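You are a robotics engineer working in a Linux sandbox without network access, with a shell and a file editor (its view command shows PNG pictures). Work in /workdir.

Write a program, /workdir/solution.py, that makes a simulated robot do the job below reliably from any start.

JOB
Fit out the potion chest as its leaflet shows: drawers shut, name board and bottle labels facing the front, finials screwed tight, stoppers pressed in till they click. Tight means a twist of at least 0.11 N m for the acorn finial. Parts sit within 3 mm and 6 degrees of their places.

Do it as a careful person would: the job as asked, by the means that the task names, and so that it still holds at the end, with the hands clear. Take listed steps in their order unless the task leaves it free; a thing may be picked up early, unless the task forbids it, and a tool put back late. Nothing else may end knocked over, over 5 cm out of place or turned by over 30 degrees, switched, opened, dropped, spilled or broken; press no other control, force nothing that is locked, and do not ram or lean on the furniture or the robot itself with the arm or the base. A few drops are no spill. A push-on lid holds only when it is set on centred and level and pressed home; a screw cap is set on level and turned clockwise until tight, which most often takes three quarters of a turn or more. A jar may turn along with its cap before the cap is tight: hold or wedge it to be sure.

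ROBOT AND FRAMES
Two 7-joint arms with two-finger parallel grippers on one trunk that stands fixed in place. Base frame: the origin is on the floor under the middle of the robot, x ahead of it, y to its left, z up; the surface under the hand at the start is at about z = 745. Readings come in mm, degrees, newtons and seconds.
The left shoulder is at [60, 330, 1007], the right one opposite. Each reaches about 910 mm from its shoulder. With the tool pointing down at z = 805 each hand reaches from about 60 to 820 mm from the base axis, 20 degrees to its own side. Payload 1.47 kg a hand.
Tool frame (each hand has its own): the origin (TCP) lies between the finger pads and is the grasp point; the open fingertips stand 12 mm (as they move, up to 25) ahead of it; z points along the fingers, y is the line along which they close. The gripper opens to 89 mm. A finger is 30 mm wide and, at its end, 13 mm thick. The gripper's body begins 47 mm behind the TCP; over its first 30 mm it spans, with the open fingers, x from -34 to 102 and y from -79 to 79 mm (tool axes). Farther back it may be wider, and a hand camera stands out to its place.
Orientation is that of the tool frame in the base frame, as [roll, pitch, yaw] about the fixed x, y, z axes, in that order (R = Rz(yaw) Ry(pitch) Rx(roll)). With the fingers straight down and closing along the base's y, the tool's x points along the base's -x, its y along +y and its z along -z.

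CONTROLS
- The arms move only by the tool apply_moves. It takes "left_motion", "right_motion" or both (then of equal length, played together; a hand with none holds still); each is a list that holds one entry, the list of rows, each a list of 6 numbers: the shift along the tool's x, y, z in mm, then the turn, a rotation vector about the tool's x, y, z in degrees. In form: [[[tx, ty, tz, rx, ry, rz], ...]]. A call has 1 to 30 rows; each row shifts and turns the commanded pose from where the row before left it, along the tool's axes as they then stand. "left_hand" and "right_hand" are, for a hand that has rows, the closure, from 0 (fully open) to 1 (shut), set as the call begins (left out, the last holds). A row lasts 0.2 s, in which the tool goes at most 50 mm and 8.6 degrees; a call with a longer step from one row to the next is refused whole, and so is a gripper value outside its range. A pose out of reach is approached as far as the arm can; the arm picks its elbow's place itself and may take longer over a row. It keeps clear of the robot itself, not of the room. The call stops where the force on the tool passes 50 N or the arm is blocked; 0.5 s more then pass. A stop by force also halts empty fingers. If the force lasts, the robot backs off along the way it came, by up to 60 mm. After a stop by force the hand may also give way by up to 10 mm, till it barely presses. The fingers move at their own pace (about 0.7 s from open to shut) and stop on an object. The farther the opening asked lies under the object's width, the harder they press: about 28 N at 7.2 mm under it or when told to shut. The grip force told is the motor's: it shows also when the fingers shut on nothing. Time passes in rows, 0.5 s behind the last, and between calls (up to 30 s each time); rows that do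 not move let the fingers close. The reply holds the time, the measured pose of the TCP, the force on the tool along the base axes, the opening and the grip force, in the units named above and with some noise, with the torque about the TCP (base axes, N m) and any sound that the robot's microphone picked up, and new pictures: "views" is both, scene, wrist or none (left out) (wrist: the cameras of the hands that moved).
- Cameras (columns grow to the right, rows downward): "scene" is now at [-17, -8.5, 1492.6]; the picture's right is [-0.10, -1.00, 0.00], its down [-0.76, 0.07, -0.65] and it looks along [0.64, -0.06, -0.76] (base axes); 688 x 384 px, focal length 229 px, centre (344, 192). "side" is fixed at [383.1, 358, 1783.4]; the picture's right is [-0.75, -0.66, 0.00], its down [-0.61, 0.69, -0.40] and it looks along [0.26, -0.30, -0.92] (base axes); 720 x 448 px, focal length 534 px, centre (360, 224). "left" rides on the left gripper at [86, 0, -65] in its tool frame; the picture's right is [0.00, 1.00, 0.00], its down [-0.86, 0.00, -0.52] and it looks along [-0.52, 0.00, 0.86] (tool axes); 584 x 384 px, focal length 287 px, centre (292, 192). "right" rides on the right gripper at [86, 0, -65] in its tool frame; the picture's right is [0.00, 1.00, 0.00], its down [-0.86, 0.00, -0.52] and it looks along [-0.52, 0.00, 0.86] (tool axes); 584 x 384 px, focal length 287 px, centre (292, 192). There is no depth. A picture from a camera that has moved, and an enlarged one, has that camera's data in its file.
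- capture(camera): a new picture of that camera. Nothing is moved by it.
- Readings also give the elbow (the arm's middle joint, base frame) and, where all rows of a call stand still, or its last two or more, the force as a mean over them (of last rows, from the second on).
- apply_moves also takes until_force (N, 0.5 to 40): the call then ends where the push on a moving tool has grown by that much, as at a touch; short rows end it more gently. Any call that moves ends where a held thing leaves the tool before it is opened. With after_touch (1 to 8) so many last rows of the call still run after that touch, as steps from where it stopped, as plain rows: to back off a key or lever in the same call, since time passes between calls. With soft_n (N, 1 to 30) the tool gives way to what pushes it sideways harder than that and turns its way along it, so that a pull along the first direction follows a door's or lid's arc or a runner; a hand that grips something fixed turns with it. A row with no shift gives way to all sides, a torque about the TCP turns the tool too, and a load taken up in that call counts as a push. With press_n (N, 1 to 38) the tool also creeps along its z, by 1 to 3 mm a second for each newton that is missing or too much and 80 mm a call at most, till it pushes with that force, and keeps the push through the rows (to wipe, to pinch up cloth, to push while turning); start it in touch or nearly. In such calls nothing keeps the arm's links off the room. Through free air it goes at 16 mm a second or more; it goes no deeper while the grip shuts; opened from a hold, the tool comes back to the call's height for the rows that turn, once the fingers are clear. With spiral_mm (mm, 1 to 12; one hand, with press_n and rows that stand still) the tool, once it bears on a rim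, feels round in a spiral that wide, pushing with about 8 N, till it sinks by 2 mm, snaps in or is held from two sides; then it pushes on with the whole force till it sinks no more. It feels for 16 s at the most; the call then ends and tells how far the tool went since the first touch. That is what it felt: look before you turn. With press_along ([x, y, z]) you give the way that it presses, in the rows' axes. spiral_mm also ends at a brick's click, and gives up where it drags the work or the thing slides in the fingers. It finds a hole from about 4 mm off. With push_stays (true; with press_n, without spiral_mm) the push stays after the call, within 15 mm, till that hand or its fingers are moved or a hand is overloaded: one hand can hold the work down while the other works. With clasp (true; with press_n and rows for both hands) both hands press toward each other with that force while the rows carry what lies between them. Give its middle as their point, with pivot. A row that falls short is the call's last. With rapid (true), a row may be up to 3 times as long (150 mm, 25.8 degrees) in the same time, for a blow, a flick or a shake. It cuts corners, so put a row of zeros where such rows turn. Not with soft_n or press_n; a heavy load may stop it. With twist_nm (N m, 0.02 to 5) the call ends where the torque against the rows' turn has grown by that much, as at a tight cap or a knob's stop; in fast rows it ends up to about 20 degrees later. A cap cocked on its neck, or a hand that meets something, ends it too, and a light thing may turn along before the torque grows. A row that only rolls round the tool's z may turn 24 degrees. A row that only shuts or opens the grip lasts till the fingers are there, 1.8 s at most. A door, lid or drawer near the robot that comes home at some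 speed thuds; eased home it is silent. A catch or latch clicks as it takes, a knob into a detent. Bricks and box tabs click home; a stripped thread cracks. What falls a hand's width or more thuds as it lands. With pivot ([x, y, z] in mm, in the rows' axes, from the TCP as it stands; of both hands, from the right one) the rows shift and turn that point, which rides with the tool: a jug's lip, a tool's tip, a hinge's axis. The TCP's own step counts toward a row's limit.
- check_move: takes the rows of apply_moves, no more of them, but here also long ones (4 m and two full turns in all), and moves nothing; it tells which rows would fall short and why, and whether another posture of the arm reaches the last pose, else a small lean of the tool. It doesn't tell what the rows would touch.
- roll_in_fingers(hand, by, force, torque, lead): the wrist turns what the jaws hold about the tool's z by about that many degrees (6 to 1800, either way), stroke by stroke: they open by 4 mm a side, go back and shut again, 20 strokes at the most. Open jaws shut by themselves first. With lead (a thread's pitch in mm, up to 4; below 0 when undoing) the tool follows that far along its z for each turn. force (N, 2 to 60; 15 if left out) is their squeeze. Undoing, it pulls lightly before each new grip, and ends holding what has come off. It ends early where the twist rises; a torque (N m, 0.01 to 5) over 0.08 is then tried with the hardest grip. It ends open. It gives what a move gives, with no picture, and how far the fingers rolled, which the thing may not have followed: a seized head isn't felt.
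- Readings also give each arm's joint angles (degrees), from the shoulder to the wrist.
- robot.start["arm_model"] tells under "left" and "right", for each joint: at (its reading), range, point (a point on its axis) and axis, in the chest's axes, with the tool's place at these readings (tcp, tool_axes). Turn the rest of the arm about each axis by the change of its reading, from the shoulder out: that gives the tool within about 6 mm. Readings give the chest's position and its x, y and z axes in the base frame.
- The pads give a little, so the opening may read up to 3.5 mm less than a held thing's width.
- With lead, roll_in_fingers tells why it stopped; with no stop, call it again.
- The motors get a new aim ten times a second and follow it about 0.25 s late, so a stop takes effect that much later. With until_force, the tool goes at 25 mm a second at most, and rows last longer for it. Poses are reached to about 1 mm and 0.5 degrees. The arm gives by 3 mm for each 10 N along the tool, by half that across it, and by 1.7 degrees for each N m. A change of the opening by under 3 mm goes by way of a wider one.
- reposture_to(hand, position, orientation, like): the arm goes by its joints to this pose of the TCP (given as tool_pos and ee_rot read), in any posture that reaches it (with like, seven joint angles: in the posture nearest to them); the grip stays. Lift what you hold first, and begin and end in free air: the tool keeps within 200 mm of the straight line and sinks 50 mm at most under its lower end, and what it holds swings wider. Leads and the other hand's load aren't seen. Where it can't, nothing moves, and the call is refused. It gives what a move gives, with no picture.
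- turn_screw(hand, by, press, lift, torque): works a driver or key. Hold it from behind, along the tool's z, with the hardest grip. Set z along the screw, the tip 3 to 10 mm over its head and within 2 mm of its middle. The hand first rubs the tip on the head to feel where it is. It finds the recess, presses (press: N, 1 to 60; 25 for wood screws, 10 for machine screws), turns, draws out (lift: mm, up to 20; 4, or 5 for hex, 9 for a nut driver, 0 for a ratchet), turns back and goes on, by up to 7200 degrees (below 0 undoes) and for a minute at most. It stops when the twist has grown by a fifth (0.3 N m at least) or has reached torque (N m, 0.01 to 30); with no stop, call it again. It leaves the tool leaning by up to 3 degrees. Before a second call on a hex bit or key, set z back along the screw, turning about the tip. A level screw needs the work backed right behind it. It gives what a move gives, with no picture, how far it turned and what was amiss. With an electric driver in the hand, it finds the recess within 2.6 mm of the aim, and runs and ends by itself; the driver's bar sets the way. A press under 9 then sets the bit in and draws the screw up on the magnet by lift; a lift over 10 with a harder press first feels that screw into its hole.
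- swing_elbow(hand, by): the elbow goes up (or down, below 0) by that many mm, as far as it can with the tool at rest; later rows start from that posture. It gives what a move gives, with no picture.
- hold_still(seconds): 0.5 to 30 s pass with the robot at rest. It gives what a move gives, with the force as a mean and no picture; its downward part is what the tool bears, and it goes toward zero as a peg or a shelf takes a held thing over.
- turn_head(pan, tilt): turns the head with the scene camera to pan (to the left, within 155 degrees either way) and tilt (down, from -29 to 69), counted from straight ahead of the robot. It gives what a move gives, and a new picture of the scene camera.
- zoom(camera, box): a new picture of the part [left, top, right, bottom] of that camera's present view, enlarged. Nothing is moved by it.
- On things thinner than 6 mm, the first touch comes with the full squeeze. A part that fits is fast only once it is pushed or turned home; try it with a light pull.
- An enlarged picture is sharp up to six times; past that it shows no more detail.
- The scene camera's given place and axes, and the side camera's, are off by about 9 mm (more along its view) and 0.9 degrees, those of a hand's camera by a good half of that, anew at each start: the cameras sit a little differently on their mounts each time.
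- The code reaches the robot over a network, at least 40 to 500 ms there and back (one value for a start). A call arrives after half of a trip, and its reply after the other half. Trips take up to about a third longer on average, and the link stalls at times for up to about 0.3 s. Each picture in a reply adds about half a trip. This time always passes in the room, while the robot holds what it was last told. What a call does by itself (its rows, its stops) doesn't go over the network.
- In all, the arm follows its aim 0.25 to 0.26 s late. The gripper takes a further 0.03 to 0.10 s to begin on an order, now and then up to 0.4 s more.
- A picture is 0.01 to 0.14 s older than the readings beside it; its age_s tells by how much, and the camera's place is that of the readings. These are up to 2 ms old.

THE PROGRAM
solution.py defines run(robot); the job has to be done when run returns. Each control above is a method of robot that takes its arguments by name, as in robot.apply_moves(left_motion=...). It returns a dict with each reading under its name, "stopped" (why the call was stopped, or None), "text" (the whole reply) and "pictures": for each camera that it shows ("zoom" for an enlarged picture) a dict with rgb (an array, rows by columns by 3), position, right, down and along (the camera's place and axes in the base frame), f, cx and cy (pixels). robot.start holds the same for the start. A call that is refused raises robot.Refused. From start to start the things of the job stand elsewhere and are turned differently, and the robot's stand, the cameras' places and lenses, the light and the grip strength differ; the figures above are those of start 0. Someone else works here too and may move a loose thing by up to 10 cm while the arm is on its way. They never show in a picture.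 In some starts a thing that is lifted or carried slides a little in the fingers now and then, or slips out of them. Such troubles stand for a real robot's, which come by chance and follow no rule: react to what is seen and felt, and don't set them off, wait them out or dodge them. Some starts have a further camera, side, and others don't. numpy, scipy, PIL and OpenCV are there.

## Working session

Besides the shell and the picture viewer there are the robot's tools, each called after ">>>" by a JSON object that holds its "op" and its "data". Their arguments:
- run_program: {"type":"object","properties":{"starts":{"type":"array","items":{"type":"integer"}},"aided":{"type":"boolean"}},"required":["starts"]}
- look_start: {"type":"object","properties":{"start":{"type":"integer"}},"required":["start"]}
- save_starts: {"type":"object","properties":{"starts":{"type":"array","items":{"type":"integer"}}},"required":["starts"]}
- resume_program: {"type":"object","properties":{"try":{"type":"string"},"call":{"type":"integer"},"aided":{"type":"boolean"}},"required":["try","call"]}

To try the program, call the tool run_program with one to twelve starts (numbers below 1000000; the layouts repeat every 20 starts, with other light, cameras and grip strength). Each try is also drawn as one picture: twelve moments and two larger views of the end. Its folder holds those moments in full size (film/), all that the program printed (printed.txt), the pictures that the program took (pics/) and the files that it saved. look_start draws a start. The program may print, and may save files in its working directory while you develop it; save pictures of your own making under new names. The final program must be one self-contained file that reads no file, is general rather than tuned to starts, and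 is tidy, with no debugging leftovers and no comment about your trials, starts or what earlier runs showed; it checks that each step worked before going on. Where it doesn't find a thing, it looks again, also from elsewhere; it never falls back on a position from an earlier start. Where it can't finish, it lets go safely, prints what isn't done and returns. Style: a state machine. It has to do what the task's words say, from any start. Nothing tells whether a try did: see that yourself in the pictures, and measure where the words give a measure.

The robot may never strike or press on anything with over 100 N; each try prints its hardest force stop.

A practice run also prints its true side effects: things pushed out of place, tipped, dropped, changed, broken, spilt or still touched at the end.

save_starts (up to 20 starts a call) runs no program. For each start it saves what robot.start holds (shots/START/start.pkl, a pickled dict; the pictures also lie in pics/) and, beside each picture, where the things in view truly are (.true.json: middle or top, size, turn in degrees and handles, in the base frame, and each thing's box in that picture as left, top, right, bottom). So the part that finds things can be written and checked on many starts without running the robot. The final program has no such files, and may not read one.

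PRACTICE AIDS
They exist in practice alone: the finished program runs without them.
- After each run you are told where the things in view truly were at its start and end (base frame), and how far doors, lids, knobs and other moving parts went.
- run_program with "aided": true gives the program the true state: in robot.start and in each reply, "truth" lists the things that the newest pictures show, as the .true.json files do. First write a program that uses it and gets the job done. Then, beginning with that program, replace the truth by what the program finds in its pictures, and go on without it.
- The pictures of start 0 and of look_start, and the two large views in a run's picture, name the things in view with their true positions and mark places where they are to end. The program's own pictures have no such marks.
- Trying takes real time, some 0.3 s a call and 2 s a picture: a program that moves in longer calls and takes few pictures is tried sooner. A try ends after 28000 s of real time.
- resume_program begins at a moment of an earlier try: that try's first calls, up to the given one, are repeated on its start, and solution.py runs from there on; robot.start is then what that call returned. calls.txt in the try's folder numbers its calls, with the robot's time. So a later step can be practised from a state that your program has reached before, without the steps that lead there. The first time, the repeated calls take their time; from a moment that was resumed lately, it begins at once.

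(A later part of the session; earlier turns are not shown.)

```bash
cd /workdir && cat src/a_head.py src/b_colours.py src/c_models.py
```

```text
"""Fits out the potion chest as its leaflet shows.

The order is the leaflet's: drawers, name board, finials, bottles, stoppers.
Things are found by fitting models of them to the hand cameras' pictures, and
a state machine (class Job) takes each part from where it lies to its place.

Lengths are in mm, angles in degrees, forces in N.  A pose is a 4 x 4 matrix.
The chest's axes are x to the right, y to the back and z up, seen from its
front; every part has the same axes when it sits in its place.
"""
from dataclasses import dataclass, field
from enum import Enum, auto
from functools import cached_property, lru_cache
from itertools import chain, product

import cv2
import numpy as np
from scipy.spatial import ConvexHull
from scipy.spatial.transform import Rotation


# ------------------------------------------------------------------ geometry

UP = np.array([0.0, 0.0, 1.0])


def pose(place=(0, 0, 0), turn=(0, 0, 0)):
    """The pose with this origin and this rotation vector."""
    matrix = np.eye(4)
    matrix[:3, :3] = cv2.Rodrigues(np.radians(np.array(turn, float)))[0]
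    matrix[:3, 3] = place
    return matrix


def upright(place, yaw=0.0):
    return pose(place, (0, 0, yaw))


def spun(matrix, angle):
    """The pose turned about its own z."""
    return matrix @ upright((0, 0, 0), angle)


def framed(place, axes):
    """The pose with this origin and these x, y and z axes."""
    matrix = pose(place)
    matrix[:3, :3] = Rotation.from_matrix(np.transpose(axes)).as_matrix()
    return matrix


def inverse(matrix):
    return np.linalg.inv(matrix)


def apply(matrix, points):
    return np.asarray(points, float) @ matrix[:3, :3].T + matrix[:3, 3]


def rotation_of(matrix):
    return np.degrees(cv2.Rodrigues(np.array(matrix[:3, :3]))[0].ravel())


def yaw_of(matrix):
    return np.degrees(np.arctan2(matrix[1, 0], matrix[0, 0]))


def tilt_of(matrix):
    """The angle between a pose's z and its parent's."""
    return np.degrees(np.arccos(np.clip(matrix[2, 2], -1, 1)))


def wrap(angle):
    return (angle + 180) % 360 - 180


def length(vector):
    return float(np.linalg.norm(vector))


def unit(vectors):
    return vectors / np.maximum(np.linalg.norm(vectors, axis=-1, keepdims=True), 1e-9)


def nudged(matrix, shift, turn=(0, 0, 0)):
    """The pose shifted, and turned about its own origin, in its parent's axes."""
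    result = pose(turn=turn) @ matrix
    result[:3, 3] = matrix[:3, 3] + shift
    return result


def raised(matrix, height):
    return nudged(matrix, height * UP)


def difference(first, last):
    """The shift and the turn, in the parent's axes, that take one pose to another."""
    return last[:3, 3] - first[:3, 3], rotation_of(last @ inverse(first))


def between(first, last, step, turn):
    """Poses from after the first to the last, at most a step and a turn apart."""
    shift, angle = difference(first, last)
    count = max(1, int(np.ceil(max(length(shift) / step, length(angle) / turn))))
    return [nudged(first, shift * i / count, angle * i / count) for i in range(1, count + 1)]


def box(x0, x1, y0, y1, z0, z1):
    return np.array(list(product((x0, x1), (y0, y1), (z0, z1))), float)


def oval(half_x, half_y, corners=32):
    angles = np.arange(corners) * 2 * np.pi / corners
    return np.c_[half_x * np.cos(angles), half_y * np.sin(angles)]


def rounded_square(half, radius):
    arc = radius * oval(1, 1, 12)[:4] + half - radius
    return np.vstack([arc * signs for signs in product((1, -1), repeat=2)])


def loft(outline, *levels):
    """An outline repeated at each (scale, height)."""
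    return np.vstack([np.c_[outline * scale, np.full(len(outline), z)] for scale, z in levels])


def lathe(*levels):
    """A round body through each (radius, height)."""
    return loft(oval(1, 1), *levels)


class Shape:
    """A thing's model: convex pieces, each given as (colour, corner points)."""

    def __init__(self, pieces, spacing=1.5):
        self.colours = [COLOUR_INDEX[colour] for colour, _ in pieces]
        self.corners = np.vstack([points for _, points in pieces])
        self.low, self.high = self.corners.min(0), self.corners.max(0)
        self.middle = (self.low + self.high) / 2
        self.radius = np.linalg.norm(self.corners - self.middle, axis=1).max()
        self.hulls = [ConvexHull(points) for _, points in pieces]
        self.planes = [np.unique(np.round(hull.equations, 5), axis=0) for hull in self.hulls]
        self.balls = [(hull.points.mean(0), np.linalg.norm(hull.points - hull.points.mean(0), axis=1).max())
                      for hull in self.hulls]
        self.spacing = spacing

    @cached_property
    def edges(self):
        """Rows of a point on an edge, the edge's direction and the normals of its two faces."""
        rows = []
        for hull in self.hulls:
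            normals = hull.equations[:, :3]
            for face, neighbours in enumerate(hull.neighbors):
                for opposite, other in enumerate(neighbours):
                    if other > face and normals[face] @ normals[other] < 0.9999:
                        start, end = hull.points[np.delete(hull.simplices[face], opposite)]
                        count = round(length(end - start) / self.spacing)
                        rows += [(start + (end - start) * (i + 0.5) / count, unit(end - start),
                                  normals[face], normals[other]) for i in range(count)]
        return np.array(rows)

    @cached_property
    def cloud(self):
        """Points all over the surface, for checking clearances."""
        points, gap = [], 2 * self.spacing
        for hull in self.hulls:
            for triangle in hull.points[hull.simplices]:
                count = int(np.linalg.norm(triangle - np.roll(triangle, 1, 0), axis=1).max() / gap) + 1
                i, j = np.triu_indices(count + 1)
                points.append(np.c_[i, j - i, count - j] / count @ triangle)
        points = np.vstack(points)
        return points[np.unique(np.floor(points / gap), axis=0, return_index=True)[1]]

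    def cast(self, where, origin, rays):
        """For unit rays from an origin: the distance, colour and normal of what each hits first."""
        origin, rays = apply(inverse(where), origin), rays @ where[:3, :3]
        depth, colour, normal = np.full(len(rays), np.inf), np.full(len(rays), -1), np.zeros((len(rays), 3))
        for planes, (centre, radius), paint in zip(self.planes, self.balls, self.colours):
            towards = centre - origin
            near = np.flatnonzero(towards @ towards - (rays @ towards) ** 2 < radius ** 2)
            slope = rays[near] @ planes[:, :3].T + 1e-12
            crossing = -(planes[:, :3] @ origin + planes[:, 3]) / slope
            entries = np.where(slope < 0, crossing, -np.inf)
            entry = entries.max(1, initial=0.0)
            hit = (entry < np.where(slope > 0, crossing, np.inf).min(1)) & (entry < depth[near])
            depth[near[hit]], colour[near[hit]] = entry[hit], paint
            normal[near[hit]] = planes[entries[hit].argmax(1), :3]
        return depth, colour, normal


# ------------------------------------------------------------------- colours

# Each material's shades, as hue, saturation and log brightness, each followed by its
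# spread, in a picture that is balanced so that the project board shows as BOARD_RGB.
BOARD_RGB = np.array([190.0, 158.0, 104.0])
COLOURS = {
    "board": [(38, 1.5, 0.44, 0.03, 0.05, 0.14), (38, 1.5, 0.46, 0.03, -0.03, 0.14),
              (37, 1.5, 0.47, 0.03, -0.23, 0.23)],
    "grey": [(55, 4.4, 0.09, 0.03, -0.13, 0.14), (48, 1.5, 0.10, 0.03, -0.14, 0.14)],
    "black": [(52, 6.4, 0.23, 0.05, -1.29, 0.24), (44, 1.5, 0.38, 0.06, -1.53, 0.14),
              (40, 1.5, 0.24, 0.04, -1.64, 0.35)],
    "wood": [(32, 1.5, 0.55, 0.06, -0.35, 0.15), (34, 1.5, 0.44, 0.05, -0.53, 0.18),
             (34, 1.5, 0.52, 0.03, -0.64, 0.14), (32, 1.5, 0.58, 0.08, -0.76, 0.25)],
    "green": [(80, 1.5, 0.37, 0.03, -0.82, 0.14), (73, 4.7, 0.41, 0.03, -1.12, 0.16),
              (76, 4.5, 0.46, 0.04, -1.70, 0.52)],
    "cream": [(43, 1.9, 0.32, 0.03, 0.04, 0.18), (39, 1.7, 0.37, 0.03, -0.27, 0.17),
              (38, 1.5, 0.45, 0.04, -0.67, 0.33)],
    "pink": [(3, 2.0, 0.39, 0.03, -0.10, 0.27), (11, 3.6, 0.53, 0.03, -0.61, 0.15),
             (9, 3.8, 0.58, 0.03, -0.98, 0.23)],
    "blue": [(213, 1.5, 0.35, 0.05, -0.39, 0.25), (216, 1.5, 0.37, 0.10, -1.39, 0.44),
             (214, 1.5, 0.18, 0.06, -1.43, 0.32), (276, 68.8, 0.10, 0.03, -1.55, 0.28)],
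    "gold": [(40, 1.5, 0.78, 0.05, -0.04, 0.25), (37, 1.5, 0.88, 0.04, -0.41, 0.15)],
    "purple": [(292, 5.7, 0.36, 0.07, -0.69, 0.21), (350, 13.5, 0.30, 0.03, -0.87, 0.25),
               (313, 12.5, 0.33, 0.06, -0.88, 0.23), (16, 7.5, 0.38, 0.04, -0.92, 0.31)],
    "teal": [(166, 2.8, 0.51, 0.07, -0.57, 0.22), (154, 6.3, 0.39, 0.05, -0.74, 0.25),
             (113, 21.3, 0.27, 0.03, -0.91, 0.20), (68, 15.6, 0.34, 0.04, -0.95, 0.27)],
    "orange": [(25, 2.0, 0.74, 0.08, -0.21, 0.26), (25, 1.5, 0.79, 0.03, -0.44, 0.23)],
    "red": [(7, 4.0, 0.59, 0.10, -0.28, 0.23), (3, 2.4, 0.66, 0.06, -0.37, 0.22),
            (12, 3.7, 0.69, 0.03, -0.62, 0.16), (20, 4.2, 0.63, 0.04, -0.63, 0.23)],
    "cork": [(25, 1.5, 0.47, 0.06, -0.55, 0.14), (25, 1.5, 0.54, 0.05, -0.77, 0.15),
             (26, 1.5, 0.64, 0.04, -1.10, 0.22)],
}
COLOUR_INDEX = {name: index for index, name in enumerate(COLOURS)}
COLOUR_STEP = 3
COLOUR_LEVELS = 256 // COLOUR_STEP + 1


def hue_saturation_brightness(rgb):
    hsv = cv2.cvtColor(np.float32(rgb).reshape(1, -1, 3), cv2.COLOR_RGB2HSV)[0]
    return hsv[:, 0], hsv[:, 1], np.log((hsv[:, 2] + 1) / BOARD_RGB[0])


@lru_cache(maxsize=None)
def colour_table():
    """For each cell of the RGB cube, the probability of each material."""
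    cells = (np.indices((COLOUR_LEVELS,) * 3).reshape(3, -1).T + 0.5) * COLOUR_STEP
    hue, saturation, brightness = hue_saturation_brightness(cells)
    grain = np.float32(1.5 / cells.max(1))
    table = np.zeros((len(cells), len(COLOURS)), np.float32)
    for column, shades in zip(table.T, COLOURS.values()):
        for mean_h, spread_h, mean_s, spread_s, mean_b, spread_b in shades:
            spread_h = np.minimum(np.hypot(spread_h, 50 * grain / (saturation + 0.02)), 130)
            spread_s = np.hypot(spread_s, grain)
            distance = ((wrap(hue - mean_h) / spread_h) ** 2 + ((saturation - mean_s) / spread_s) ** 2
                        + ((brightness - mean_b) / spread_b) ** 2)
            column += (1 + distance / 8) ** -5.5 / (spread_h * spread_s * spread_b * len(shades))
    return table / (table.sum(1, keepdims=True) + 1e-4)


# ------------------------------------------------------------------- the kit

BOARD_HALF = np.array([310.0, 170.0])
BOARD_THICKNESS, RACK_FLOOR = 9.0, 2.5
BAY_FLOOR, BAY_FRONT, BAY_BACK, BAY_PITCH = 16.4, -45.0, 42.5, 66.25
CHEST_TOP, SOCKET_FLOOR, SOCKET_Y = 76.9, 64.0, -13.15
POST_X, POST_Y, POST_TOP, SLOT_FLOOR = 95.5, 39.0, 189.5, 148.4
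STUD_X, STUD_TOP = 97.5, 201.0
DRAWER_HALF = np.array([27.85, 42.8])
KNOB_LENGTH, KNOB_HEIGHT = 15.3, 12.5
BOTTLE_HEIGHT, PLUG_LENGTH = 70.0, 9.3

# For each bottle: its outline, its label's half width and its socket's x.
BOTTLES = {
    "purple": (rounded_square(13.43, 2.6), 10.45, -75.0),
    "teal": (oval(15.46, 15.46, 48), 10.45, -25.0),
    "orange": (oval(17.13, 17.13, 6), 7.65, 25.0),
    "red": (oval(17.9, 12.2, 48), 10.4, 75.0),
}


def chest_shape():
    ceiling = 55.2
    pieces = [("green", box(-108, 108, -47.1, 50.9, 64.1, CHEST_TOP)),
              ("wood", box(-106, 106, BAY_FRONT, 49.4, ceiling, 64.1)),
              ("green", box(-106, 106, BAY_BACK, 49.4, BAY_FLOOR, ceiling)),
              ("green", box(-106, 106, BAY_FRONT, 49.4, 9, BAY_FLOOR)),
              ("green", np.vstack([box(-110, 110, -49, 50.9, 0, 6.5), box(-107.5, 107.5, -46.5, 49.9, 0, 9.5)]))]
    for side in (-1, 1):
        pieces += [("green", points * (side, 1, 1)) for points in (
            box(28.65, 37.6, BAY_FRONT, BAY_BACK, BAY_FLOOR, ceiling), box(94.9, 106, BAY_FRONT, BAY_BACK, BAY_FLOOR, ceiling),
            box(85, 106, 30, 47.9, CHEST_TOP, SLOT_FLOOR), box(90, 106, 30, 47.9, SLOT_FLOOR, POST_TOP),
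            box(85, 90, 30, 36, SLOT_FLOOR, POST_TOP), box(85, 90, 41.9, 47.9, SLOT_FLOOR, POST_TOP))]
        pieces.append(("gold", lathe((2.9, POST_TOP), (2.9, STUD_TOP - 1), (2, STUD_TOP)) + (side * STUD_X, POST_Y, 0)))
    for outline, _, x in BOTTLES.values():
        mouth = outline + 0.95 * unit(outline)
        pieces.append(("wood", loft(mouth, (1, CHEST_TOP - 0.1), (1, CHEST_TOP + 0.02)) + (x, SOCKET_Y, 0)))
    return Shape(pieces, spacing=3.0)


def drawer_shape(colour):
    x, y = DRAWER_HALF
    pieces = [(colour, box(-x, x, -y, 5.6 - y, 0, 38)),
              (colour, np.vstack([box(-x, x, y - 7, y - 4, 0, 38), box(1.5 - x, x - 1.5, y - 7, y, 1.5, 36.5)])),
              (colour, box(-x, 3.8 - x, 5.6 - y, y - 7, 0, 38)), (colour, box(x - 3.8, x, 5.6 - y, y - 7, 0, 38)),
              (colour, box(3.8 - x, x - 3.8, 5.6 - y, y - 7, 0, 1)),
              ("wood", box(3.8 - x, x - 3.8, 5.6 - y, y - 7, 1, 3.5))]
    on_front = pose((0, -y, KNOB_HEIGHT), (90, 0, 0))
    pieces += [("gold", apply(on_front, lathe((3.3, 0), (3.3, 10)))),
               ("gold", apply(on_front, lathe((7.2, 10), (7.2, 14), (5.1, KNOB_LENGTH))))]
    return Shape(pieces, spacing=2.0)


def name_board_shape():
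    arch = loft(oval(69.7, 17.8, 40)[:21] + (0, 40), (1, -2.4), (1, 2.4))[:, [0, 2, 1]]
    return Shape([("black", box(-89, 89, -2.4, 2.4, 0, 40)), ("black", arch),
                  ("cream", box(-70.1, 70.1, -2.5, -2.3, 6, 37.5))], spacing=2.0)


def bottle_shape(colour):
    outline, half, _ = BOTTLES[colour]
    front = outline[outline[:, 1] < -0.5 * outline[:, 1].max()]
    front = front[np.argsort(front[:, 0])]
    across = np.linspace(-half, half, 7)
    label = np.c_[across, np.interp(across, *front.T)]
    label = np.vstack([label - (0, 0.15), label[[0, -1]] + (0, 0.3)])
    return Shape([(colour, loft(outline, (1, 0), (1, 47.1), (0.8, 50))), (colour, lathe((11.25, 50), (8.1, 57.7))),
                  (colour, lathe((8.1, 57.7), (9.8, BOTTLE_HEIGHT))), ("cream", loft(label, (1, 20.4), (1, 43.6))),
                  ("black", lathe((6.9, BOTTLE_HEIGHT - 0.1), (6.9, BOTTLE_HEIGHT + 0.02)))])


def finial_shape():
    return Shape([("gold", lathe((10.4, 0), (13, 4), (13, 13.5))),
                  ("gold", lathe((12.2, 13.5), (11.9, 21), (8.5, 28.1), (3.6, 31.7), (1.8, 33)))])


def stopper_shape():
    return Shape([("cork", lathe((9.6, PLUG_LENGTH), (10.45, 10.2), (10.4, 13), (9.9, 22.1), (8, 25.1), (3.2, 26.6))),
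                  ("wood", lathe((4.6, 0), (5.85, 1.8), (5.85, PLUG_LENGTH)))])


def board_shape():
    x, y = BOARD_HALF
    return Shape([("board", box(-x, x, -y, y, -BOARD_THICKNESS, 0))], spacing=6.0)


def fixture_shapes():
    """In the project board's axes: the stoppers' rack, the name board's stand and the room that the leaflet takes."""
    rack = Shape([("wood", box(30, 250, -152, -118, 0, 12))], spacing=2.0)
    stand = Shape([("wood", box(-210, -90, 120, 132, 0, 12)), ("wood", box(-210, -90, 138, 150, 0, 12))], spacing=2.0)
    leaflet = Shape([("grey", np.vstack([box(-480, 40, 200, 420, -9, 0), box(-480, 40, 290, 330, 0, 260)]))], spacing=6.0)
    return rack, stand, leaflet


def fingertip_reach(opening):
    """How far the fingertips stand ahead of the TCP; the finger links swing on an arc."""
    return np.sqrt(55 ** 2 - (opening / 2 - 9) ** 2) - 30.04


def gripper_boxes(opening):
    """The gripper as boxes (x0, x1, y0, y1, z0, z1) in the tool's axes, the fingers first."""
    inner, tip = opening / 2, fingertip_reach(opening)
    one_side = [(-15, 15, inner, inner + 13, tip - 32, tip), (-18, 18, inner, inner + 22, tip - 50, tip - 32),
                (-20, 20, inner, inner + 35, tip - 70, tip - 50)]
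    boxes = [(x0, x1, *sorted((side * y0, side * y1)), z0, z1)
             for x0, x1, y0, y1, z0, z1 in one_side for side in (1, -1)]
    return np.array(boxes + [(-34, 34, -50, 50, -77, -47), (-42, 42, -58, 58, -150, -77), (-50, 50, -50, 50, -300, -150),
                             (60, 106, -22, 22, -100, -45), (34, 106, -15, 15, -165, -100)], float)


@lru_cache(maxsize=None)
def finger_shape(opening):
    """The fingers as the hand's own camera sees them."""
    grown = gripper_boxes(opening)[:6] + (-1, 1, -0.3, 0.3, -1, 1)
    return Shape([("black", box(*limits)) for limits in grown])
```

```bash
cd /workdir && cat src/d_vision.py src/e_hand.py
```

```text
# -------------------------------------------------------------------- vision

@dataclass(eq=False)
class Eye:
    """What is learnt about a camera: how it sits off its nominal mount, its lens and its colour balance."""
    mount: np.ndarray = field(default_factory=pose)
    lens: float = 1.0
    gain: np.ndarray = None


@dataclass(eq=False)
class Body:
    """A modelled thing and where it is believed to be."""
    shape: Shape
    where: np.ndarray = None

    @property
    def middle(self):
        return apply(self.where, self.shape.middle)


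class View:
    """One picture, with its camera's nominal pose and the bodies (the hand's fingers) that hide part of it."""

    def __init__(self, picture, nominal, eye, blinds):
        self.nominal, self.eye, self.blinds = nominal, eye, blinds
        self.focal, self.centre = picture["f"], np.array([picture["cx"], picture["cy"]])
        self.size = np.array(picture["rgb"].shape[1::-1])
        self.raw = cv2.GaussianBlur(np.float32(picture["rgb"]), (0, 0), 0.7)
        if eye.gain is None:
            eye.gain = self.balance()
        self.image = self.raw * np.float32(eye.gain)
        cells = self.image * np.minimum(1, 255 / (self.image.max(2, keepdims=True) + 1e-3)) // COLOUR_STEP
        self.cells = np.int32(cells) @ np.int32([COLOUR_LEVELS ** 2, COLOUR_LEVELS, 1])

    def balance(self):
        """The gains that give the project board, the largest bright tan area, its nominal colour."""
        pixels = self.raw[::2, ::2].reshape(-1, 3)
        hue, saturation, brightness = hue_saturation_brightness(pixels)
        tan = (hue > 22) & (hue < 62) & (saturation > 0.28) & (saturation < 0.68)
        if tan.sum() < 200:
            return np.ones(3)
        logs = np.log(pixels[tan] + 1)
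        mode = np.median(logs[brightness[tan] > np.percentile(brightness[tan], 70)], axis=0)
        for _ in range(5):
            gaps = logs - mode
            near = (np.ptp(gaps, axis=1) < 0.1) & (np.abs(gaps.mean(1)) < 0.2)
            mode = logs[near].mean(0) if near.any() else mode
        return BOARD_RGB / np.exp(mode)

    @property
    def camera(self):
        return self.nominal @ self.eye.mount

    def project(self, points):
        local = apply(inverse(self.camera), points)
        return self.centre + self.focal * self.eye.lens * local[..., :2] / np.maximum(local[..., 2:], 1)

    def rays(self, pixels):
        flat = (pixels - self.centre) / (self.focal * self.eye.lens)
        return unit(np.concatenate([flat, np.ones_like(flat[..., :1])], -1)) @ self.camera[:3, :3].T

    def on_level(self, rays, height):
        """Where rays from the camera meet the level plane at this height."""
        origin = self.camera[:3, 3]
        return origin + rays * (height - origin[2]) / np.minimum(rays[..., 2:], -1e-3)

    def scale(self, point):
        """Pixels for each mm at a point."""
        return self.focal / max(apply(inverse(self.camera), point)[2], 30)

    def shows(self, pixels, margin=2):
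        return ((pixels > margin) & (pixels < self.size - margin)).all(-1)

    def takes_in(self, shape, where):
        """Whether some of a shape at a pose is within the picture."""
        return self.shows(self.project(apply(where, shape.cloud[::5]))).mean() > 0.05

    def cells_at(self, pixels):
        spots = np.clip(pixels, 0, self.size - 1).astype(int)
        return self.cells[spots[..., 1], spots[..., 0]]

    def hidden_behind(self, rays, others):
        """How far each ray gets before it meets a finger or one of the other bodies."""
        depth, origin = np.full(len(rays), np.inf), self.camera[:3, 3]
        for body in self.blinds + list(others):
            towards = body.middle - origin
            if (towards @ towards - (rays @ towards) ** 2 < body.shape.radius ** 2).any():
                depth = np.minimum(depth, body.shape.cast(body.where, origin, rays)[0])
        return depth


GROUND = [COLOUR_INDEX[name] for name in ("board", "grey")]


def compare(shape, poses, view, others=(), reach=0.0):
    """Slides the shape's image at each pose over the picture, by up to reach.

    Gives for each pose: how well its colours agree (-1 to 1), the share of it
    that is in sight, and the level shift (x, y, z) at which they agree best.
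    """
    middle = np.mean([apply(where, shape.middle) for where in poses], axis=0)
    cell = shape.radius / 20
    inner, slide = 27, int(reach / cell)
    origin, count = view.camera[:3, 3], np.arange(-inner - slide, inner + slide + 1)
    right = unit(np.cross(view.camera[:3, 1], middle - origin))
    screen = middle + cell * np.stack(np.meshgrid(count, count), -1) @ [right, np.cross(unit(middle - origin), right)]
    grid, rays = view.project(screen), unit(screen - origin)
    blocked = view.hidden_behind(rays.reshape(-1, 3), others).reshape(len(count), -1)
    in_sight = np.float32(view.shows(grid, 0) & (blocked > length(middle - origin)))
    chances = colour_table()[view.cells_at(grid)]
    own = sorted(set(shape.colours))
    against = 0.3 + 0.7 * chances[..., sorted(set(own + GROUND))].sum(-1)
    evidence = {colour: (2 * chances[..., colour] - against) * in_sight for colour in own}
    spill = -chances[..., shape.colours[0]] * in_sight
    core = rays[slide:len(count) - slide, slide:len(count) - slide].reshape(-1, 3)
    results = []
    for where in poses:
        drawn = shape.cast(where, origin, core)[1].reshape(2 * inner + 1, -1)
        mask = np.float32(drawn >= 0)
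        layers = [(evidence[colour], np.float32(drawn == colour)) for colour in own]
        layers.append((spill, cv2.dilate(mask, np.ones((7, 7))) - mask))
        total = sum(cv2.matchTemplate(layer, stencil, cv2.TM_CCORR) for layer, stencil in layers)
        row, column = np.unravel_index(total.argmax(), total.shape)
        seen = (in_sight[row:row + len(mask), column:column + len(mask)] * mask).sum()
        shift = view.on_level(rays[row + inner, column + inner], middle[2]) - middle if slide else np.zeros(3)
        results.append((total[row, column] / max(seen, 0.3 * mask.sum(), 1), seen / max(mask.sum(), 1), *shift))
    return results


def match_edges(body, view, others, reach):
    """Seeks each of the body's visible edge points in the picture, up to reach pixels across the edge.

    Gives the points (in the body's axes), the directions of search, the pixels found and their weights.
    """
    origin = view.camera[:3, 3]
    points, along, first, second = body.shape.edges.transpose(1, 0, 2)
    towards = unit(apply(inverse(body.where), origin) - points)
    facing = np.array([(first * towards).sum(1), (second * towards).sum(1)])
    sharp = (first * second).sum(1) < 0.9
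    keep = (facing.prod(0) < 0) | (sharp & (facing.max(0) > 0.05))
    keep &= view.shows(view.project(apply(body.where, points)), 4)
    points, along = points[keep], along[keep]
    world = apply(body.where, points)
    pixels = view.project(world)
    tangent = unit(view.project(apply(body.where, points + 0.05 * along)) - pixels)
    across = tangent @ [[0, 1], [-1, 0]]

    # An edge shows where the model differs on its two sides and nothing stands in front.
    distance = np.linalg.norm(world - origin, axis=1)
    sides = [body.shape.cast(body.where, origin, view.rays(pixels + side * 0.6 * across)) for side in (-1, 1)]
    (depth_a, colour_a, normal_a), (depth_b, colour_b, normal_b) = sides
    slack = 1.0 + 4 / view.scale(body.middle)
    nearest, farthest = np.minimum(depth_a, depth_b), np.maximum(depth_a, depth_b)
    keep = (farthest > distance - slack) & (nearest < distance + 4 * slack)
    keep &= (colour_a != colour_b) | ((normal_a * normal_b).sum(1) < 0.9) | (farthest > nearest + 2 * slack)
    keep &= view.hidden_behind(view.rays(pixels), others) > distance - 0.5
    points, pixels, tangent, across = points[keep], pixels[keep], tangent[keep], across[keep]
    colour_a, colour_b = colour_a[keep, None], colour_b[keep, None]
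    if not len(points):
        return points, across, pixels, np.zeros(0)

    offsets = np.arange(-np.ceil(reach) - 3, np.ceil(reach) + 3.1, 0.5)
    line = pixels[:, None] + offsets[None, :, None] * across[:, None]
    profile = np.mean([cv2.remap(view.image, np.float32(line + shift * tangent[:, None] - 0.5), None, cv2.INTER_LINEAR,
                                 borderMode=cv2.BORDER_REPLICATE) for shift in (-1.2, 0, 1.2)], axis=0)
    contrast = np.linalg.norm(profile[:, 2:] - profile[:, :-2], axis=2)[:, 4:-4]
    cells = view.cells_at(line)

    def belongs(colour, other):
        chance = colour_table()[cells, np.where(colour < 0, other, colour)]
        return np.where(colour < 0, 1 - chance, chance)

    before, after = belongs(colour_a, colour_b), belongs(colour_b, colour_a)
    agreement = (before[:, :-12] + before[:, 3:-9]) * (after[:, 12:] + after[:, 9:-3]) / 4
    offsets, left, peak, right = offsets[6:-6], contrast[:, :-2], contrast[:, 1:-1], contrast[:, 2:]
    strength = np.sqrt(np.minimum(peak / 25, 1))
    merit = strength * (peak >= left) * (peak >= right) * (peak > 2) * (0.2 + agreement)
    best = np.arange(len(points)), (merit * np.exp(-(offsets / reach) ** 2)).argmax(1)
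    found = offsets[best[1]] + 0.25 * (left - right)[best] / np.minimum((left - 2 * peak + right)[best], -1e-6)
    return points, across, pixels + np.clip(found, -reach, reach)[:, None] * across, merit[best]


RESTING = (20, 20, 0.03, 0.02, 0.02, 20)


def refine(bodies, views, others=(), slack=RESTING, axes=np.eye(4), reach=4.0, passes=4, eye=None):
    """Moves the bodies, and with eye also that camera's calibration, till their edges lie on the pictures'.

    slack tells how far each may shift along and turn about the given axes, and reach how far
    off (mm) they may be.  Gives for each body the share of its edge points that were found in place.
    """
    frame = axes[:3, :3]
    spread = np.r_[np.tile(slack, len(bodies)), (5, 5, 5, 1, 1, 1, 0.3) if eye else np.full(7, 1e-6)]
    moved = np.zeros(len(spread))
    for share in np.linspace(1, 0, passes) ** 1.5:
        rows, gaps, weights, widths, owners = [], [], [], [], []
        for (index, body), view in product(enumerate(bodies), views):
            search = np.clip(share * reach * view.scale(body.middle), 2, 30)
            rest = [other for other in (*bodies, *others) if other is not body]
            points, across, found, weight = match_edges(body, view, rest, search)
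            world = apply(body.where, points)
            local = apply(inverse(view.camera), world)
            flat = (across * local[:, :2]).sum(1) / local[:, 2]
            slope = view.focal * np.c_[across, -flat] / local[:, 2:]
            push = slope @ view.camera[:3, :3].T
            row = np.zeros((len(points), len(spread)))
            row[:, 6 * index:6 * index + 6] = np.c_[push @ frame, np.radians(np.cross(world - body.middle, push) @ frame)]
            row[:, -7:] = np.c_[-slope, -np.radians(np.cross(local, slope)), view.focal * flat / 100]
            rows.append(row)
            gaps.append(((view.project(world) - found) * across).sum(1))
            weights.append(weight)
            widths.append(np.full(len(points), search / 4))
            owners.append(np.full(len(points), index))
        rows, gaps, weights, widths, owners = map(np.concatenate, (rows, gaps, weights, widths, owners))
        step = np.zeros(len(spread))
        for loosen in (4, 2, 1.5, 1, 1, 1):
            trust = 0.3 * weights / (1 + ((gaps + rows @ step) / (loosen * widths)) ** 2)
            step = -np.linalg.solve(rows.T @ (rows * trust[:, None]) + np.diag(spread ** -2.0),
                                    rows.T @ (trust * gaps) + moved / spread ** 2)
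        moved += step
        for body, change in zip(bodies, step[:-7].reshape(-1, 2, 3) @ frame.T):
            middle = body.middle
            body.where = pose(middle + change[0], change[1]) @ pose(-middle) @ body.where
        if eye:
            eye.mount = eye.mount @ pose(step[-7:-4], step[-4:-1])
            eye.lens *= 1 + step[-1] / 100
    in_place = (np.abs(gaps + rows @ step) < 0.9) & (weights > 0.05)
    return [in_place[owners == index].sum() / max((owners == index).sum(), 20) for index in range(len(bodies))]


def patches(shape, view, height, others):
    """The areas of the shape's main colour that no other body explains: each one's size and its middle on a level."""
    mask = np.uint8(colour_table()[view.cells, shape.colours[0]] > 0.5)
    mask = cv2.morphologyEx(mask, cv2.MORPH_OPEN, np.ones((2, 2)))
    alike = [body for body in others if shape.colours[0] in body.shape.colours]
    mask[rows, columns] = np.isinf(view.hidden_behind(view.rays(np.c_[columns, rows] + 0.5), alike))
    _, _, stats, middles = cv2.connectedComponentsWithStats(cv2.morphologyEx(mask, cv2.MORPH_CLOSE, np.ones((5, 5))))
    points = view.on_level(view.rays(middles[1:]), height)
    sizes = [area / (shape.radius * view.scale(point)) ** 2 for area, point in zip(stats[1:, cv2.CC_STAT_AREA], points)]
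    return [(size, point) for size, point in zip(sizes, points) if 0.08 < size < 10]


def judge(shape, poses, views, others, reach):
    """The best of the poses by the colours in all the views: its agreement, its share in sight and the pose, shifted."""
    middle = apply(poses[0], shape.middle)
    views = [view for view in views if view.takes_in(shape, poses[0])]
    if not views:
        return 0.0, 0.0, poses[0]
    results = np.array([compare(shape, poses, view, others, reach) for view in views])
    weights = results[..., 1].mean(1) * [view.scale(middle) for view in views] + 1e-6
    means = np.average(results, axis=0, weights=weights)
    best = means[:, 0].argmax()
    return means[best, 0], results[:, best, 1].max(), nudged(poses[best], means[best, 2:])


# ---------------------------------------------------------------------- arms

FULL_OPENING = 88.9
FULL_STRETCH, WRIST_LIMIT = 638, 166
SWINGS = (0, 35, -35, 65, -65)


class Trouble(Exception):
    """A step did not go as planned."""


def pointing_down(place, yaw, lean=0.0):
    """A tool pose with the camera towards yaw; a lean tips the gripper's body towards the camera's side."""
    return upright(place, yaw) @ pose(turn=(0, lean, 0)) @ pose(turn=(180, 0, 0))


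class Hand:
    """One arm with its gripper and camera, and the part that it holds."""

    def __init__(self, robot, side):
        self.robot, self.side, self.sign = robot, side, 1 if side == "right" else -1
        self.eye, self.load, self.hold, self.held_width = Eye(), None, None, 0.0
        self.sounds = ""
        self.read(robot.start)
        picture = robot.start["pictures"][side]
        axes = [picture[axis] for axis in ("right", "down", "along")]
        self.camera = inverse(self.tool) @ framed(picture["position"], axes)
        self.view(robot.start)

        model = robot.start["arm_model"][side]
        trunk = framed(robot.start["chest position"], robot.start["chest axes"])
        self.rest, self.rest_joints = trunk @ framed(model["tcp"], model["tool_axes"]), np.array(model["at"])
        self.limits = np.array(model["range"]).T
        self.points, self.axes = apply(trunk, model["point"]), unit(model["axis"] @ trunk[:3, :3].T)
        self.shoulder = self.points[0]
        self.twists = np.zeros((7, 4, 4))
        self.twists[:, :3, :3] = np.cross(np.eye(3), self.axes[:, None])
        self.twists[:, :3, 3] = np.cross(self.points, self.axes)

    def chain(self, joints):
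        """The tool's pose at these joint angles, and a point on and the direction of each joint's axis."""
        angles = np.radians(joints - self.rest_joints)[:, None, None]
        links = np.eye(4) + np.sin(angles) * self.twists + (1 - np.cos(angles)) * self.twists @ self.twists
        for index in range(1, 7):
            links[index] = links[index - 1] @ links[index]
        points, axes = (np.einsum("nij,nj->ni", links[:, :3, :3], rows) for rows in (self.points, self.axes))
        return links[6] @ self.rest, points + links[:, :3, 3], axes

    def bearing(self, point):
        return np.degrees(np.arctan2(point[1] - self.shoulder[1], point[0] - self.shoulder[0]))

    def solve(self, tool, swing):
        """The joint angles that reach a pose with the third joint at swing, or None."""
        joints = np.array([self.sign * self.bearing(tool[:3, 3]) - swing / 2, 15, swing, 100, 0, 65, 0])
        joints[6] = self.sign * rotation_of(inverse(self.chain(joints)[0]) @ tool)[2]
        free = [0, 1, 3, 4, 5, 6]
        for _ in range(18):
            now, points, axes = self.chain(joints)
            error = np.concatenate(difference(now, tool))
            if np.abs(error).max() < 0.2:
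                joints[6] = wrap(joints[6])
                return joints
            slopes = np.c_[np.radians(np.cross(axes, now[:3, 3] - points)), axes][free]
            step = np.linalg.solve(slopes @ slopes.T + 0.002 * np.eye(6), slopes @ error)
            joints[free] += step * min(1, 20 / np.abs(step).max())
        return None

    def stretch(self, tool):
        """About how far from the shoulder the wrist is when the tool has this pose."""
        flange = apply(tool, (0, 0, -247)) - self.shoulder
        along = flange @ tool[:3, 2]
        return np.hypot(along, length(flange - along * tool[:3, 2]) - 76)

    def at_ease(self, tool):
        """Whether a pose is in reach with some to spare, and without swinging the elbow out."""
        wrist = wrap(self.bearing(tool[:3, 3]) - yaw_of(tool))
        return abs(wrist) < WRIST_LIMIT - 4 and 260 < self.stretch(tool) < FULL_STRETCH - 8

    def posture(self, tool):
        """Easy joint angles for a pose, with the elbow high and swung outwards no more than needed, or None."""
        if self.stretch(tool) > FULL_STRETCH:
            return None
        for swing in SWINGS:
            joints = self.solve(tool, swing)
            if joints is None or abs(joints[6]) > WRIST_LIMIT or swing * joints[1] < 0:
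                continue
            within = ((joints > self.limits[0] + 5) & (joints < self.limits[1] - 5)).all()
            if within and self.chain(joints)[1][3, 2] > self.shoulder[2] + 40:
                return joints
        return None

    def read(self, reply, aim=None):
        """Takes over a reply's readings; aim is the pose that the tool was sent to."""
        side = self.side
        self.reply, self.stopped = reply, reply.get("stopped") or ""
        turn = Rotation.from_euler("xyz", reply[f"{side}_ee_rot"], degrees=True)
        self.tool = pose(reply[f"{side}_tool_pos"], turn.as_rotvec(degrees=True))
        self.joints, self.opening = np.array(reply[f"{side}_joint angles"]), reply[f"{side}_grip_width"]
        self.sounds += "".join(line for line in reply["text"].splitlines() if "heard" in line)
        self.aim = self.tool if aim is None or self.stopped else aim
        if self.load:
            self.load.where = self.tool @ self.hold
            if self.opening < 0.6 * self.held_width or "held" in self.stopped:
                self.load.seen = False
                name, self.load = self.load.name, None
                raise Trouble(f"the {name} slipped out of the fingers")

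    def view(self, reply):
        fingers = Body(finger_shape(round(self.opening)), self.tool)
        return View(reply["pictures"][self.side], self.tool @ self.camera, self.eye, [fingers])

    def look(self):
        """A picture that is taken at rest, together with the readings."""
        self.follow([self.aim], views="wrist")
        return self.view(self.reply)

    def reposture(self, tool, joints):
        angles = Rotation.from_matrix(tool[:3, :3]).as_euler("xyz", degrees=True)
        self.read(self.robot.reposture_to(hand=self.side, position=tool[:3, 3].tolist(), orientation=angles.tolist(),
                                          like=joints.tolist()), tool)
        if length(self.tool[:3, 3] - tool[:3, 3]) > 8:
            raise Trouble(f"the {self.side} arm was stopped on its way")

    def follow(self, poses, opening=None, wait=0, **options):
        """Moves the tool through the poses; gives False where it was stopped short."""
        steps = [inverse(first) @ last for first, last in zip([self.aim] + poses, poses)]
        rows = [[*change[:3, 3].tolist(), *rotation_of(change).tolist()] for change in steps] + [[0] * 6] * wait
        if opening is not None:
            options[f"{self.side}_hand"] = float(np.clip(1 - opening / FULL_OPENING, 0, 1))
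        for first in range(0, len(rows), 30):
            self.read(self.robot.apply_moves(**{f"{self.side}_motion": [rows[first:first + 30]]}, **options),
                      poses[-1])
            if self.stopped:
                return False
        return True

    def move(self, goal, step=15.0, **options):
        return self.follow(between(self.aim, goal, step, 4), **options)

    def shift(self, offset, **options):
        return self.move(nudged(self.aim, offset), **options)

    def settle(self, goal, tolerance=0.3):
        """Brings the tool to the goal more exactly than one move does, by correcting what its readings show."""
        shift, turn = difference(self.tool, goal)
        for attempt in range(14):
            if np.abs(shift).max() < tolerance + 0.03 * attempt and length(turn) < 0.6 + 0.05 * attempt:
                return
            share = 1.0 if length(shift) > 2 else 0.6
            self.move(nudged(self.aim, share * shift, share * turn), step=5)
            shift, turn = difference(self.tool, goal)
        if length(shift) > 3:
            raise Trouble(f"the {self.side} hand does not get to its place")

    def open(self, opening):
        self.load = None
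        self.move(self.aim, opening=opening, wait=3)

    def shut(self):
        self.move(self.aim, opening=0, wait=4)

    def take(self, body):
        self.load, self.hold, self.held_width = body, inverse(self.tool) @ body.where, self.opening

    def roll(self, angle, **options):
        self.load = None
        self.read(self.robot.roll_in_fingers(hand=self.side, by=angle, **options))
```

```bash
cd /workdir && cat src/f_parts.py src/g_scene.py src/h_paths.py
```

```text
# --------------------------------------------------------------------- parts

class Kind(Enum):
    CHEST = auto()
    DRAWER = auto()
    NAME_BOARD = auto()
    FINIAL = auto()
    BOTTLE = auto()
    STOPPER = auto()


@dataclass(eq=False)
class Grasp:
    """A way to hold a part: the tool's pose in the part's axes, and the width between the pads."""
    tool: np.ndarray
    width: float


@dataclass(eq=False, kw_only=True)
class Part(Body):
    """A loose thing and its part in the job."""
    name: str
    kind: Kind
    grasps: list                    # the best first
    period: int = 360               # its outline, without label or knob, repeats after this turn
    seat: np.ndarray = None         # its place, in the chest's axes
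    way: tuple = (0, 0, 1)          # the direction from the seat out of the chest
    entry: float = 0.0              # how far out along the way it first meets the chest
    short: float = 0.0              # how far out along the way the hand that brings it stops
    host: Body = None               # the part that it sits in
    seen: bool = False
    in_chest: np.ndarray = None     # its pose in the chest's axes, while the chest bears it
    done: bool = False
    tries: int = 0

    @property
    def round(self):
        return self.kind in (Kind.FINIAL, Kind.STOPPER)

    @property
    def seated(self):
        """Whether it is all the way in, and straight; sideways its seat holds it."""
        off = apply(self.in_chest, self.shape.middle) - apply(self.seat, self.shape.middle)
        angle = tilt_of(self.in_chest) if self.round else length(rotation_of(self.in_chest))
        return abs(off @ self.way) < 2.2 and length(off) < 4 and angle < 4.5

    def spins(self, where):
        """The poses that cannot be told from this one."""
        return [spun(where, angle) for angle in (range(0, 360, 30) if self.round else [0])]

    def out(self, seat, distance):
        """The pose at a distance out from a seat, along the part's way."""
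        return seat @ pose(distance * np.array(self.way))

    def stops(self, seat):
        """Where the part waits with the chest in its hand's view, where it is lined up, and where its hand stops."""
        lookout = raised(self.out(seat, self.entry + 10), 85 if self.kind is Kind.DRAWER else 15)
        return [lookout, self.out(seat, self.entry + 4), self.out(seat, self.short)]


def pinches(point, width, bite, yaws, leans=(0,)):
    """Grasps of a point of a part, with the fingertips reaching past it by bite."""
    back = pose((0, 0, bite - fingertip_reach(width)))
    return [Grasp(pointing_down(point, yaw, lean) @ back, width) for lean in leans for yaw in yaws]


def chest_part():
    grasps = [grasp for lean in (0, 15, -15) for yaws, width in (((0, 180), 17.9), ((-90, 90), 21.0))
              for x in (POST_X, -POST_X) for grasp in pinches((x, POST_Y, 146), width, 10, yaws, [lean])]
    return Part(chest_shape(), name="chest", kind=Kind.CHEST, grasps=grasps)


def kit_parts():
    """The parts in the order in which the leaflet fits them."""
    drawers = [Part(drawer_shape(colour), name=f"{colour} drawer", kind=Kind.DRAWER, period=180,
                    grasps=pinches((0, -30, 25), 55.7, 10.5, [-90]) + pinches((0, -29, 25), 55.7, 10.5, [90], [-15]),
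                    seat=pose((bay * BAY_PITCH, BAY_BACK - DRAWER_HALF[1], BAY_FLOOR + 0.4)),
                    way=(0, -1, 0), entry=BAY_BACK - BAY_FRONT, short=38)
               for bay, colour in enumerate(("pink", "cream", "blue"), -1)]
    name_board = Part(name_board_shape(), name="name board", kind=Kind.NAME_BOARD, period=180,
                      grasps=[grasp for lean in (0, 15, -15) for x, z in ((0, 43), (30, 41), (-30, 41), (50, 38), (-50, 38))
                              for grasp in pinches((x, 0, z), 4.9, 10, (0, 180), [lean])],
                      seat=pose((0, POST_Y, SLOT_FLOOR)), entry=POST_TOP - SLOT_FLOOR)
    finials = [Part(finial_shape(), name=f"{name} finial", kind=Kind.FINIAL, grasps=pinches((0, 0, 11), 25.5, 4.5, [-90]),
                    seat=pose((x, POST_Y, POST_TOP)), entry=STUD_TOP - POST_TOP, short=7)
               for name, x in (("left", -STUD_X), ("right", STUD_X))]
    bottles = [Part(bottle_shape(colour), name=f"{colour} bottle", kind=Kind.BOTTLE, period=period,
                    grasps=pinches((0, 0, 66), 19.6, 10, (-90, -80, -100, -70, -110), (0, 12)),
                    seat=pose((x, SOCKET_Y, SOCKET_FLOOR)), entry=CHEST_TOP - SOCKET_FLOOR)
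               for (colour, (_, _, x)), period in zip(BOTTLES.items(), (90, 15, 60, 180))]
    stoppers = [Part(stopper_shape(), name=f"{bottle.name}'s stopper", kind=Kind.STOPPER, host=bottle,
                     grasps=pinches((0, 0, 18), 21, 5, [-90]),
                     seat=raised(bottle.seat, BOTTLE_HEIGHT - PLUG_LENGTH), entry=PLUG_LENGTH)
                for bottle in bottles]
    return drawers + [name_board] + finials + bottles + stoppers


# --------------------------------------------------------------------- scene

TABLE_GUESS = 745.0
# Scores of a fit: enough for a thing that is expected there, for one that is sought, and to seek no further.
PRESENT, LIKELY, SURE = 0.4, 0.7, 1.1


def gap(frame, boxes, points, most=40.0):
    """The least distance from boxes, given in a frame, to any of the points."""
    local = frame[:3, :3].T @ (points - frame[:3, 3]).T
    low, high = boxes[:, ::2, None], boxes[:, 1::2, None]
    near = local[:, ((local > low.min(0) - most) & (local < high.max(0) + most)).all(0)]
    return np.sqrt((np.maximum(np.maximum(low - near, near - high), 0) ** 2).sum(1).min(initial=most ** 2))


def lowest(frame, boxes):
    """The height of the lowest corner of boxes that are given in a frame."""
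    heights = boxes.reshape(-1, 3, 2) * frame[2, :3, None]
    return frame[2, 3] + heights.min(2).sum(1).min()


def bounds(shape):
    return np.c_[shape.low, shape.high].reshape(1, 6)


class Scene:
    """What is known about the project board and the things on it."""

    def __init__(self):
        self.board = Body(board_shape(), pose((0, 0, TABLE_GUESS + BOARD_THICKNESS)))
        self.rack, self.stand, self.leaflet = fixture_shapes()
        self.chest, self.parts = chest_part(), kit_parts()

    @property
    def level(self):
        return self.board.where[2, 3]

    def things(self, *but):
        """The loose things whose places are known."""
        return [part for part in [self.chest] + self.parts if part.seen and part not in but]

    def missing(self):
        return [part for part in [self.chest] + self.parts if not part.seen]

    def fittings(self):
        """The parts that the chest bears."""
        return [part for part in self.parts if part.in_chest is not None]

    def around(self, part):
        """The bodies that may hide a part."""
        riders = self.fittings() if not self.chest.seen else []
        return self.things(part, *riders) + [Body(shape, self.board.where) for shape in (self.rack, self.stand)]

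    def obstacles(self, *but):
        clouds = [apply(self.board.where, shape.cloud) for shape in (self.rack, self.stand, self.leaflet)]
        return np.vstack(clouds + [apply(part.where, part.shape.cloud) for part in self.things(*but)])

    def on_board(self, point, margin=0.0):
        return (np.abs(apply(inverse(self.board.where), point)[:2]) < BOARD_HALF + margin).all()

    def resting(self, part, where):
        """The pose lowered or raised till the part lies on the board, or a stopper in its rack."""
        where = upright(where[:3, 3], yaw_of(where))
        racked = part.kind is Kind.STOPPER and gap(self.board.where, bounds(self.rack), where[None, :3, 3]) < 8
        return raised(where, self.level + RACK_FLOOR * racked - apply(where, part.shape.corners)[:, 2].min())

    def place(self, part, where):
        """Notes where a thing is; what the chest bears goes along with the chest."""
        part.where, part.seen = where, True
        if part.in_chest is not None:
            part.in_chest = inverse(self.chest.where) @ where
        if part is self.chest:
            for fitting in self.fittings():
                fitting.where = where @ fitting.in_chest

    def set_level(self, level):
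        rise = level - self.level
        for body in [self.board] + self.things():
            body.where = raised(body.where, rise)

    def find_board(self, views):
        """Fits the project board, with its front towards the robot, to the views."""
        shape, best = self.board.shape, (0.3, 0, None)
        for view in views:
            for _, point in patches(shape, view, self.level, ()):
                guess = pose(point)
                for reach in (200, 100, 50):
                    poses = [upright(guess[:3, 3], yaw) for yaw in range(-150, -29, 4)]
                    result = judge(shape, poses, views, (), reach)
                    guess = result[2]
                best = max(best, result, key=lambda entry: entry[0])
        if best[2] is None:
            return False
        board = Body(shape, raised(best[2], self.level - best[2][2, 3]))
        for reach in (40, 15):
            share = refine([board], views, reach=reach)[0]
        self.board = board if share > 0.1 else self.board
        return share > 0.1

    def fit(self, part, where, views, reach, slack=RESTING, axes=np.eye(4), turns=True):
        """From a rough pose of a part: how well the pose that is fitted to the views agrees with them, and that pose."""
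        body, others = Body(part.shape, where), self.around(part)
        views = [view for view in views if view.takes_in(part.shape, where)]
        if not views:
            return 0.0, where
        refine([body], views, others, slack, axes, reach, passes=3)
        angles = range(0, 360, part.period) if turns else [0]
        agreement, _, body.where = judge(part.shape, [spun(body.where, angle) for angle in angles], views, others, 0)
        return agreement + refine([body], views, others, slack, axes, reach=2.5, passes=3)[0], body.where

    def find(self, part, views):
        """Seeks a part, anywhere on or beside the board, in the views; gives the best score and its pose."""
        others, shape = self.around(part), part.shape
        leads = [(abs(np.log(size / 1.2)) - np.log(view.scale(point)), point, view) for view in views
                 for size, point in patches(shape, view, self.level + shape.middle[2], others) if self.on_board(point, 60)]
        yaws = [0] if part.round else range(0, 360 if part.kind is Kind.NAME_BOARD else part.period, 12)
        best, tried = (0.0, None), []
        for _, point, view in sorted(leads, key=lambda lead: lead[0]):
            if best[0] > SURE or len(tried) == 8:
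                break
            if sum(length(point - earlier) < 0.7 * shape.radius for earlier in tried) > 1:
                continue
            tried.append(point)
            for reach in (0.8, 0.2):
                poses = [self.resting(part, upright(point, yaw) @ pose(-shape.middle)) for yaw in yaws]
                agreement, _, where = judge(shape, poses, [view], others, reach * shape.radius)
                point = apply(where, shape.middle)
            if agreement > 0.15 and all(length(point - other.middle) > 15 for other in self.things(part)):
                best = max(best, self.fit(part, where, views, 2 + shape.radius / 8), key=lambda entry: entry[0])
        return best

    def in_sight(self, part, view):
        """How well a part's colours agree with a view where it is believed to be, and the share of it in sight."""
        return judge(part.shape, [part.where], [view], self.around(part), 6)[:2]

    def bare(self, point, radius, view):
        """Whether a view shows nothing unknown on the board round a point."""
        ring = point + loft(oval(1, 1), *((share * radius, 0) for share in (0.1, 0.4, 0.7, 1)))
        pixels = view.project(ring)
        in_sight = view.shows(pixels) & np.isinf(view.hidden_behind(view.rays(pixels), self.things()))
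        chances = colour_table()[view.cells_at(pixels[in_sight])][:, [COLOUR_INDEX[name] for name in ("board", "wood", "cream")]]
        return (chances.sum(1) < 0.3).sum() < 5

    def update(self, part, views, turns=True):
        """Corrects the pose of a thing that lies on the board, or seeks it anew; gives whether it is in the views."""
        best = self.fit(part, self.resting(part, part.where), views, 5, turns=turns) if part.seen else (0.0, None)
        if best[0] < SURE:
            part.seen = False
            best = max(best, self.find(part, views), key=lambda entry: entry[0])
        if best[0] > LIKELY:
            self.place(part, self.resting(part, best[1]))
        return part.seen

    def calibrate(self, eye, views):
        """Finds how a camera sits on its hand from views of the things from all sides."""
        for reach in (18, 6, 2):
            things = [part for part in self.things() if part.kind is not Kind.STOPPER]
            refine(things, views, reach=reach, eye=eye, passes=5 if reach > 10 else 3)
            if reach == 6:
                for board_reach in (20, 6):
                    refine([self.board], views, self.things(), reach=board_reach)
                for part in [self.chest] + self.parts:
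                    if not part.seen or max(self.in_sight(part, view)[1] for view in views) > 0.8:
                        self.update(part, views)


# --------------------------------------------------------------------- paths

def clearance(scene, tool, opening, points, load=None, hold=None):
    """The room that the gripper, and what it holds, has to the points and to the board."""
    pieces = [(tool, gripper_boxes(opening))] + ([(tool @ hold, bounds(load.shape))] if load else [])
    return min(min(gap(frame, boxes, points), lowest(frame, boxes) - scene.level) for frame, boxes in pieces)


def lifted(hand, tool, height):
    """The pose raised to a height and drawn in towards the shoulder as far as the arm needs, with its posture."""
    tool = raised(tool, max(height - tool[2, 3], 0))
    inwards = unit((hand.shoulder - tool[:3, 3]) * (1, 1, 0))
    for distance in range(0, 120, 15):
        drawn = nudged(tool, distance * inwards)
        joints = hand.posture(drawn)
        if joints is not None:
            return drawn, joints
    return None


def travel(scene, hand, goal):
    """Takes the hand to a pose in free air, by the lowest way on which it clears everything."""
    final = hand.posture(goal)
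    if final is None:
        raise Trouble(f"the {hand.side} hand cannot reach its place")
    points = scene.obstacles(hand.load)

    def room(tool):
        return clearance(scene, tool, hand.opening, points, hand.load, hand.hold)

    def clear(first, last, margin):
        """Whether a leg keeps the margin, or above a tight end as much room as that end has."""
        count = int(np.abs((last - first) * (6, 6, 4, 4, 3, 3, 1)).max() / 8) + 2
        tools = (hand.chain(joints)[0] for joints in np.linspace(first, last, count)[1:-1])
        return all(room(tool) >= min(margin, *(least - 3 + 0.1 * length(tool[:2, 3] - place) for least, place in ends))
                   for tool in tools)

    def stairs(tool, height):
        heights = np.linspace(tool[2, 3], height, max(int((height - tool[2, 3] + 95) / 100), 0) + 1)
        return [lifted(hand, tool, step) for step in heights[1:]]

    ends = [(room(tool), tool[:2, 3]) for tool in (hand.chain(hand.joints)[0], goal)]
    for margin, height in product((15, 5), np.arange(min(hand.tool[2, 3], goal[2, 3]), scene.level + 420, 20)):
        stops = stairs(hand.tool, height) + stairs(goal, height)[::-1] + [(goal, final)]
        if any(stop is None for stop in stops):
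            continue
        postures = [hand.joints] + [joints for _, joints in stops]
        if all(clear(first, last, margin) for first, last in zip(postures, postures[1:])):
            for tool, joints in stops:
                if abs(joints[0] - hand.joints[0]) > 55:
                    halfway = (joints + hand.joints) / 2
                    hand.reposture(hand.chain(halfway)[0], halfway)
                hand.reposture(tool, joints)
            return
    raise Trouble(f"there is no clear way for the {hand.side} hand")


def parking(hand):
    """Where an idle hand waits, beside its own shoulder."""
    return pointing_down(hand.shoulder + (270, -160 * hand.sign, 90), 100 * hand.sign)


def vantage(scene, hand, point, wrist, lean, distance):
    """A pose, clear of everything, from which the hand's camera looks at a point; wrist is its last joint's angle."""
    points = scene.obstacles(hand.load)
    turn = pointing_down((0, 0, 0), hand.bearing(point) - hand.sign * wrist, lean)
    for farther in range(0, 200, 25):
        tool = pose(point - apply(turn @ hand.camera, (0, 0, distance + farther))) @ turn
        if hand.posture(tool) is not None and clearance(scene, tool, hand.opening, points) > 35:
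            return tool
    return None
```

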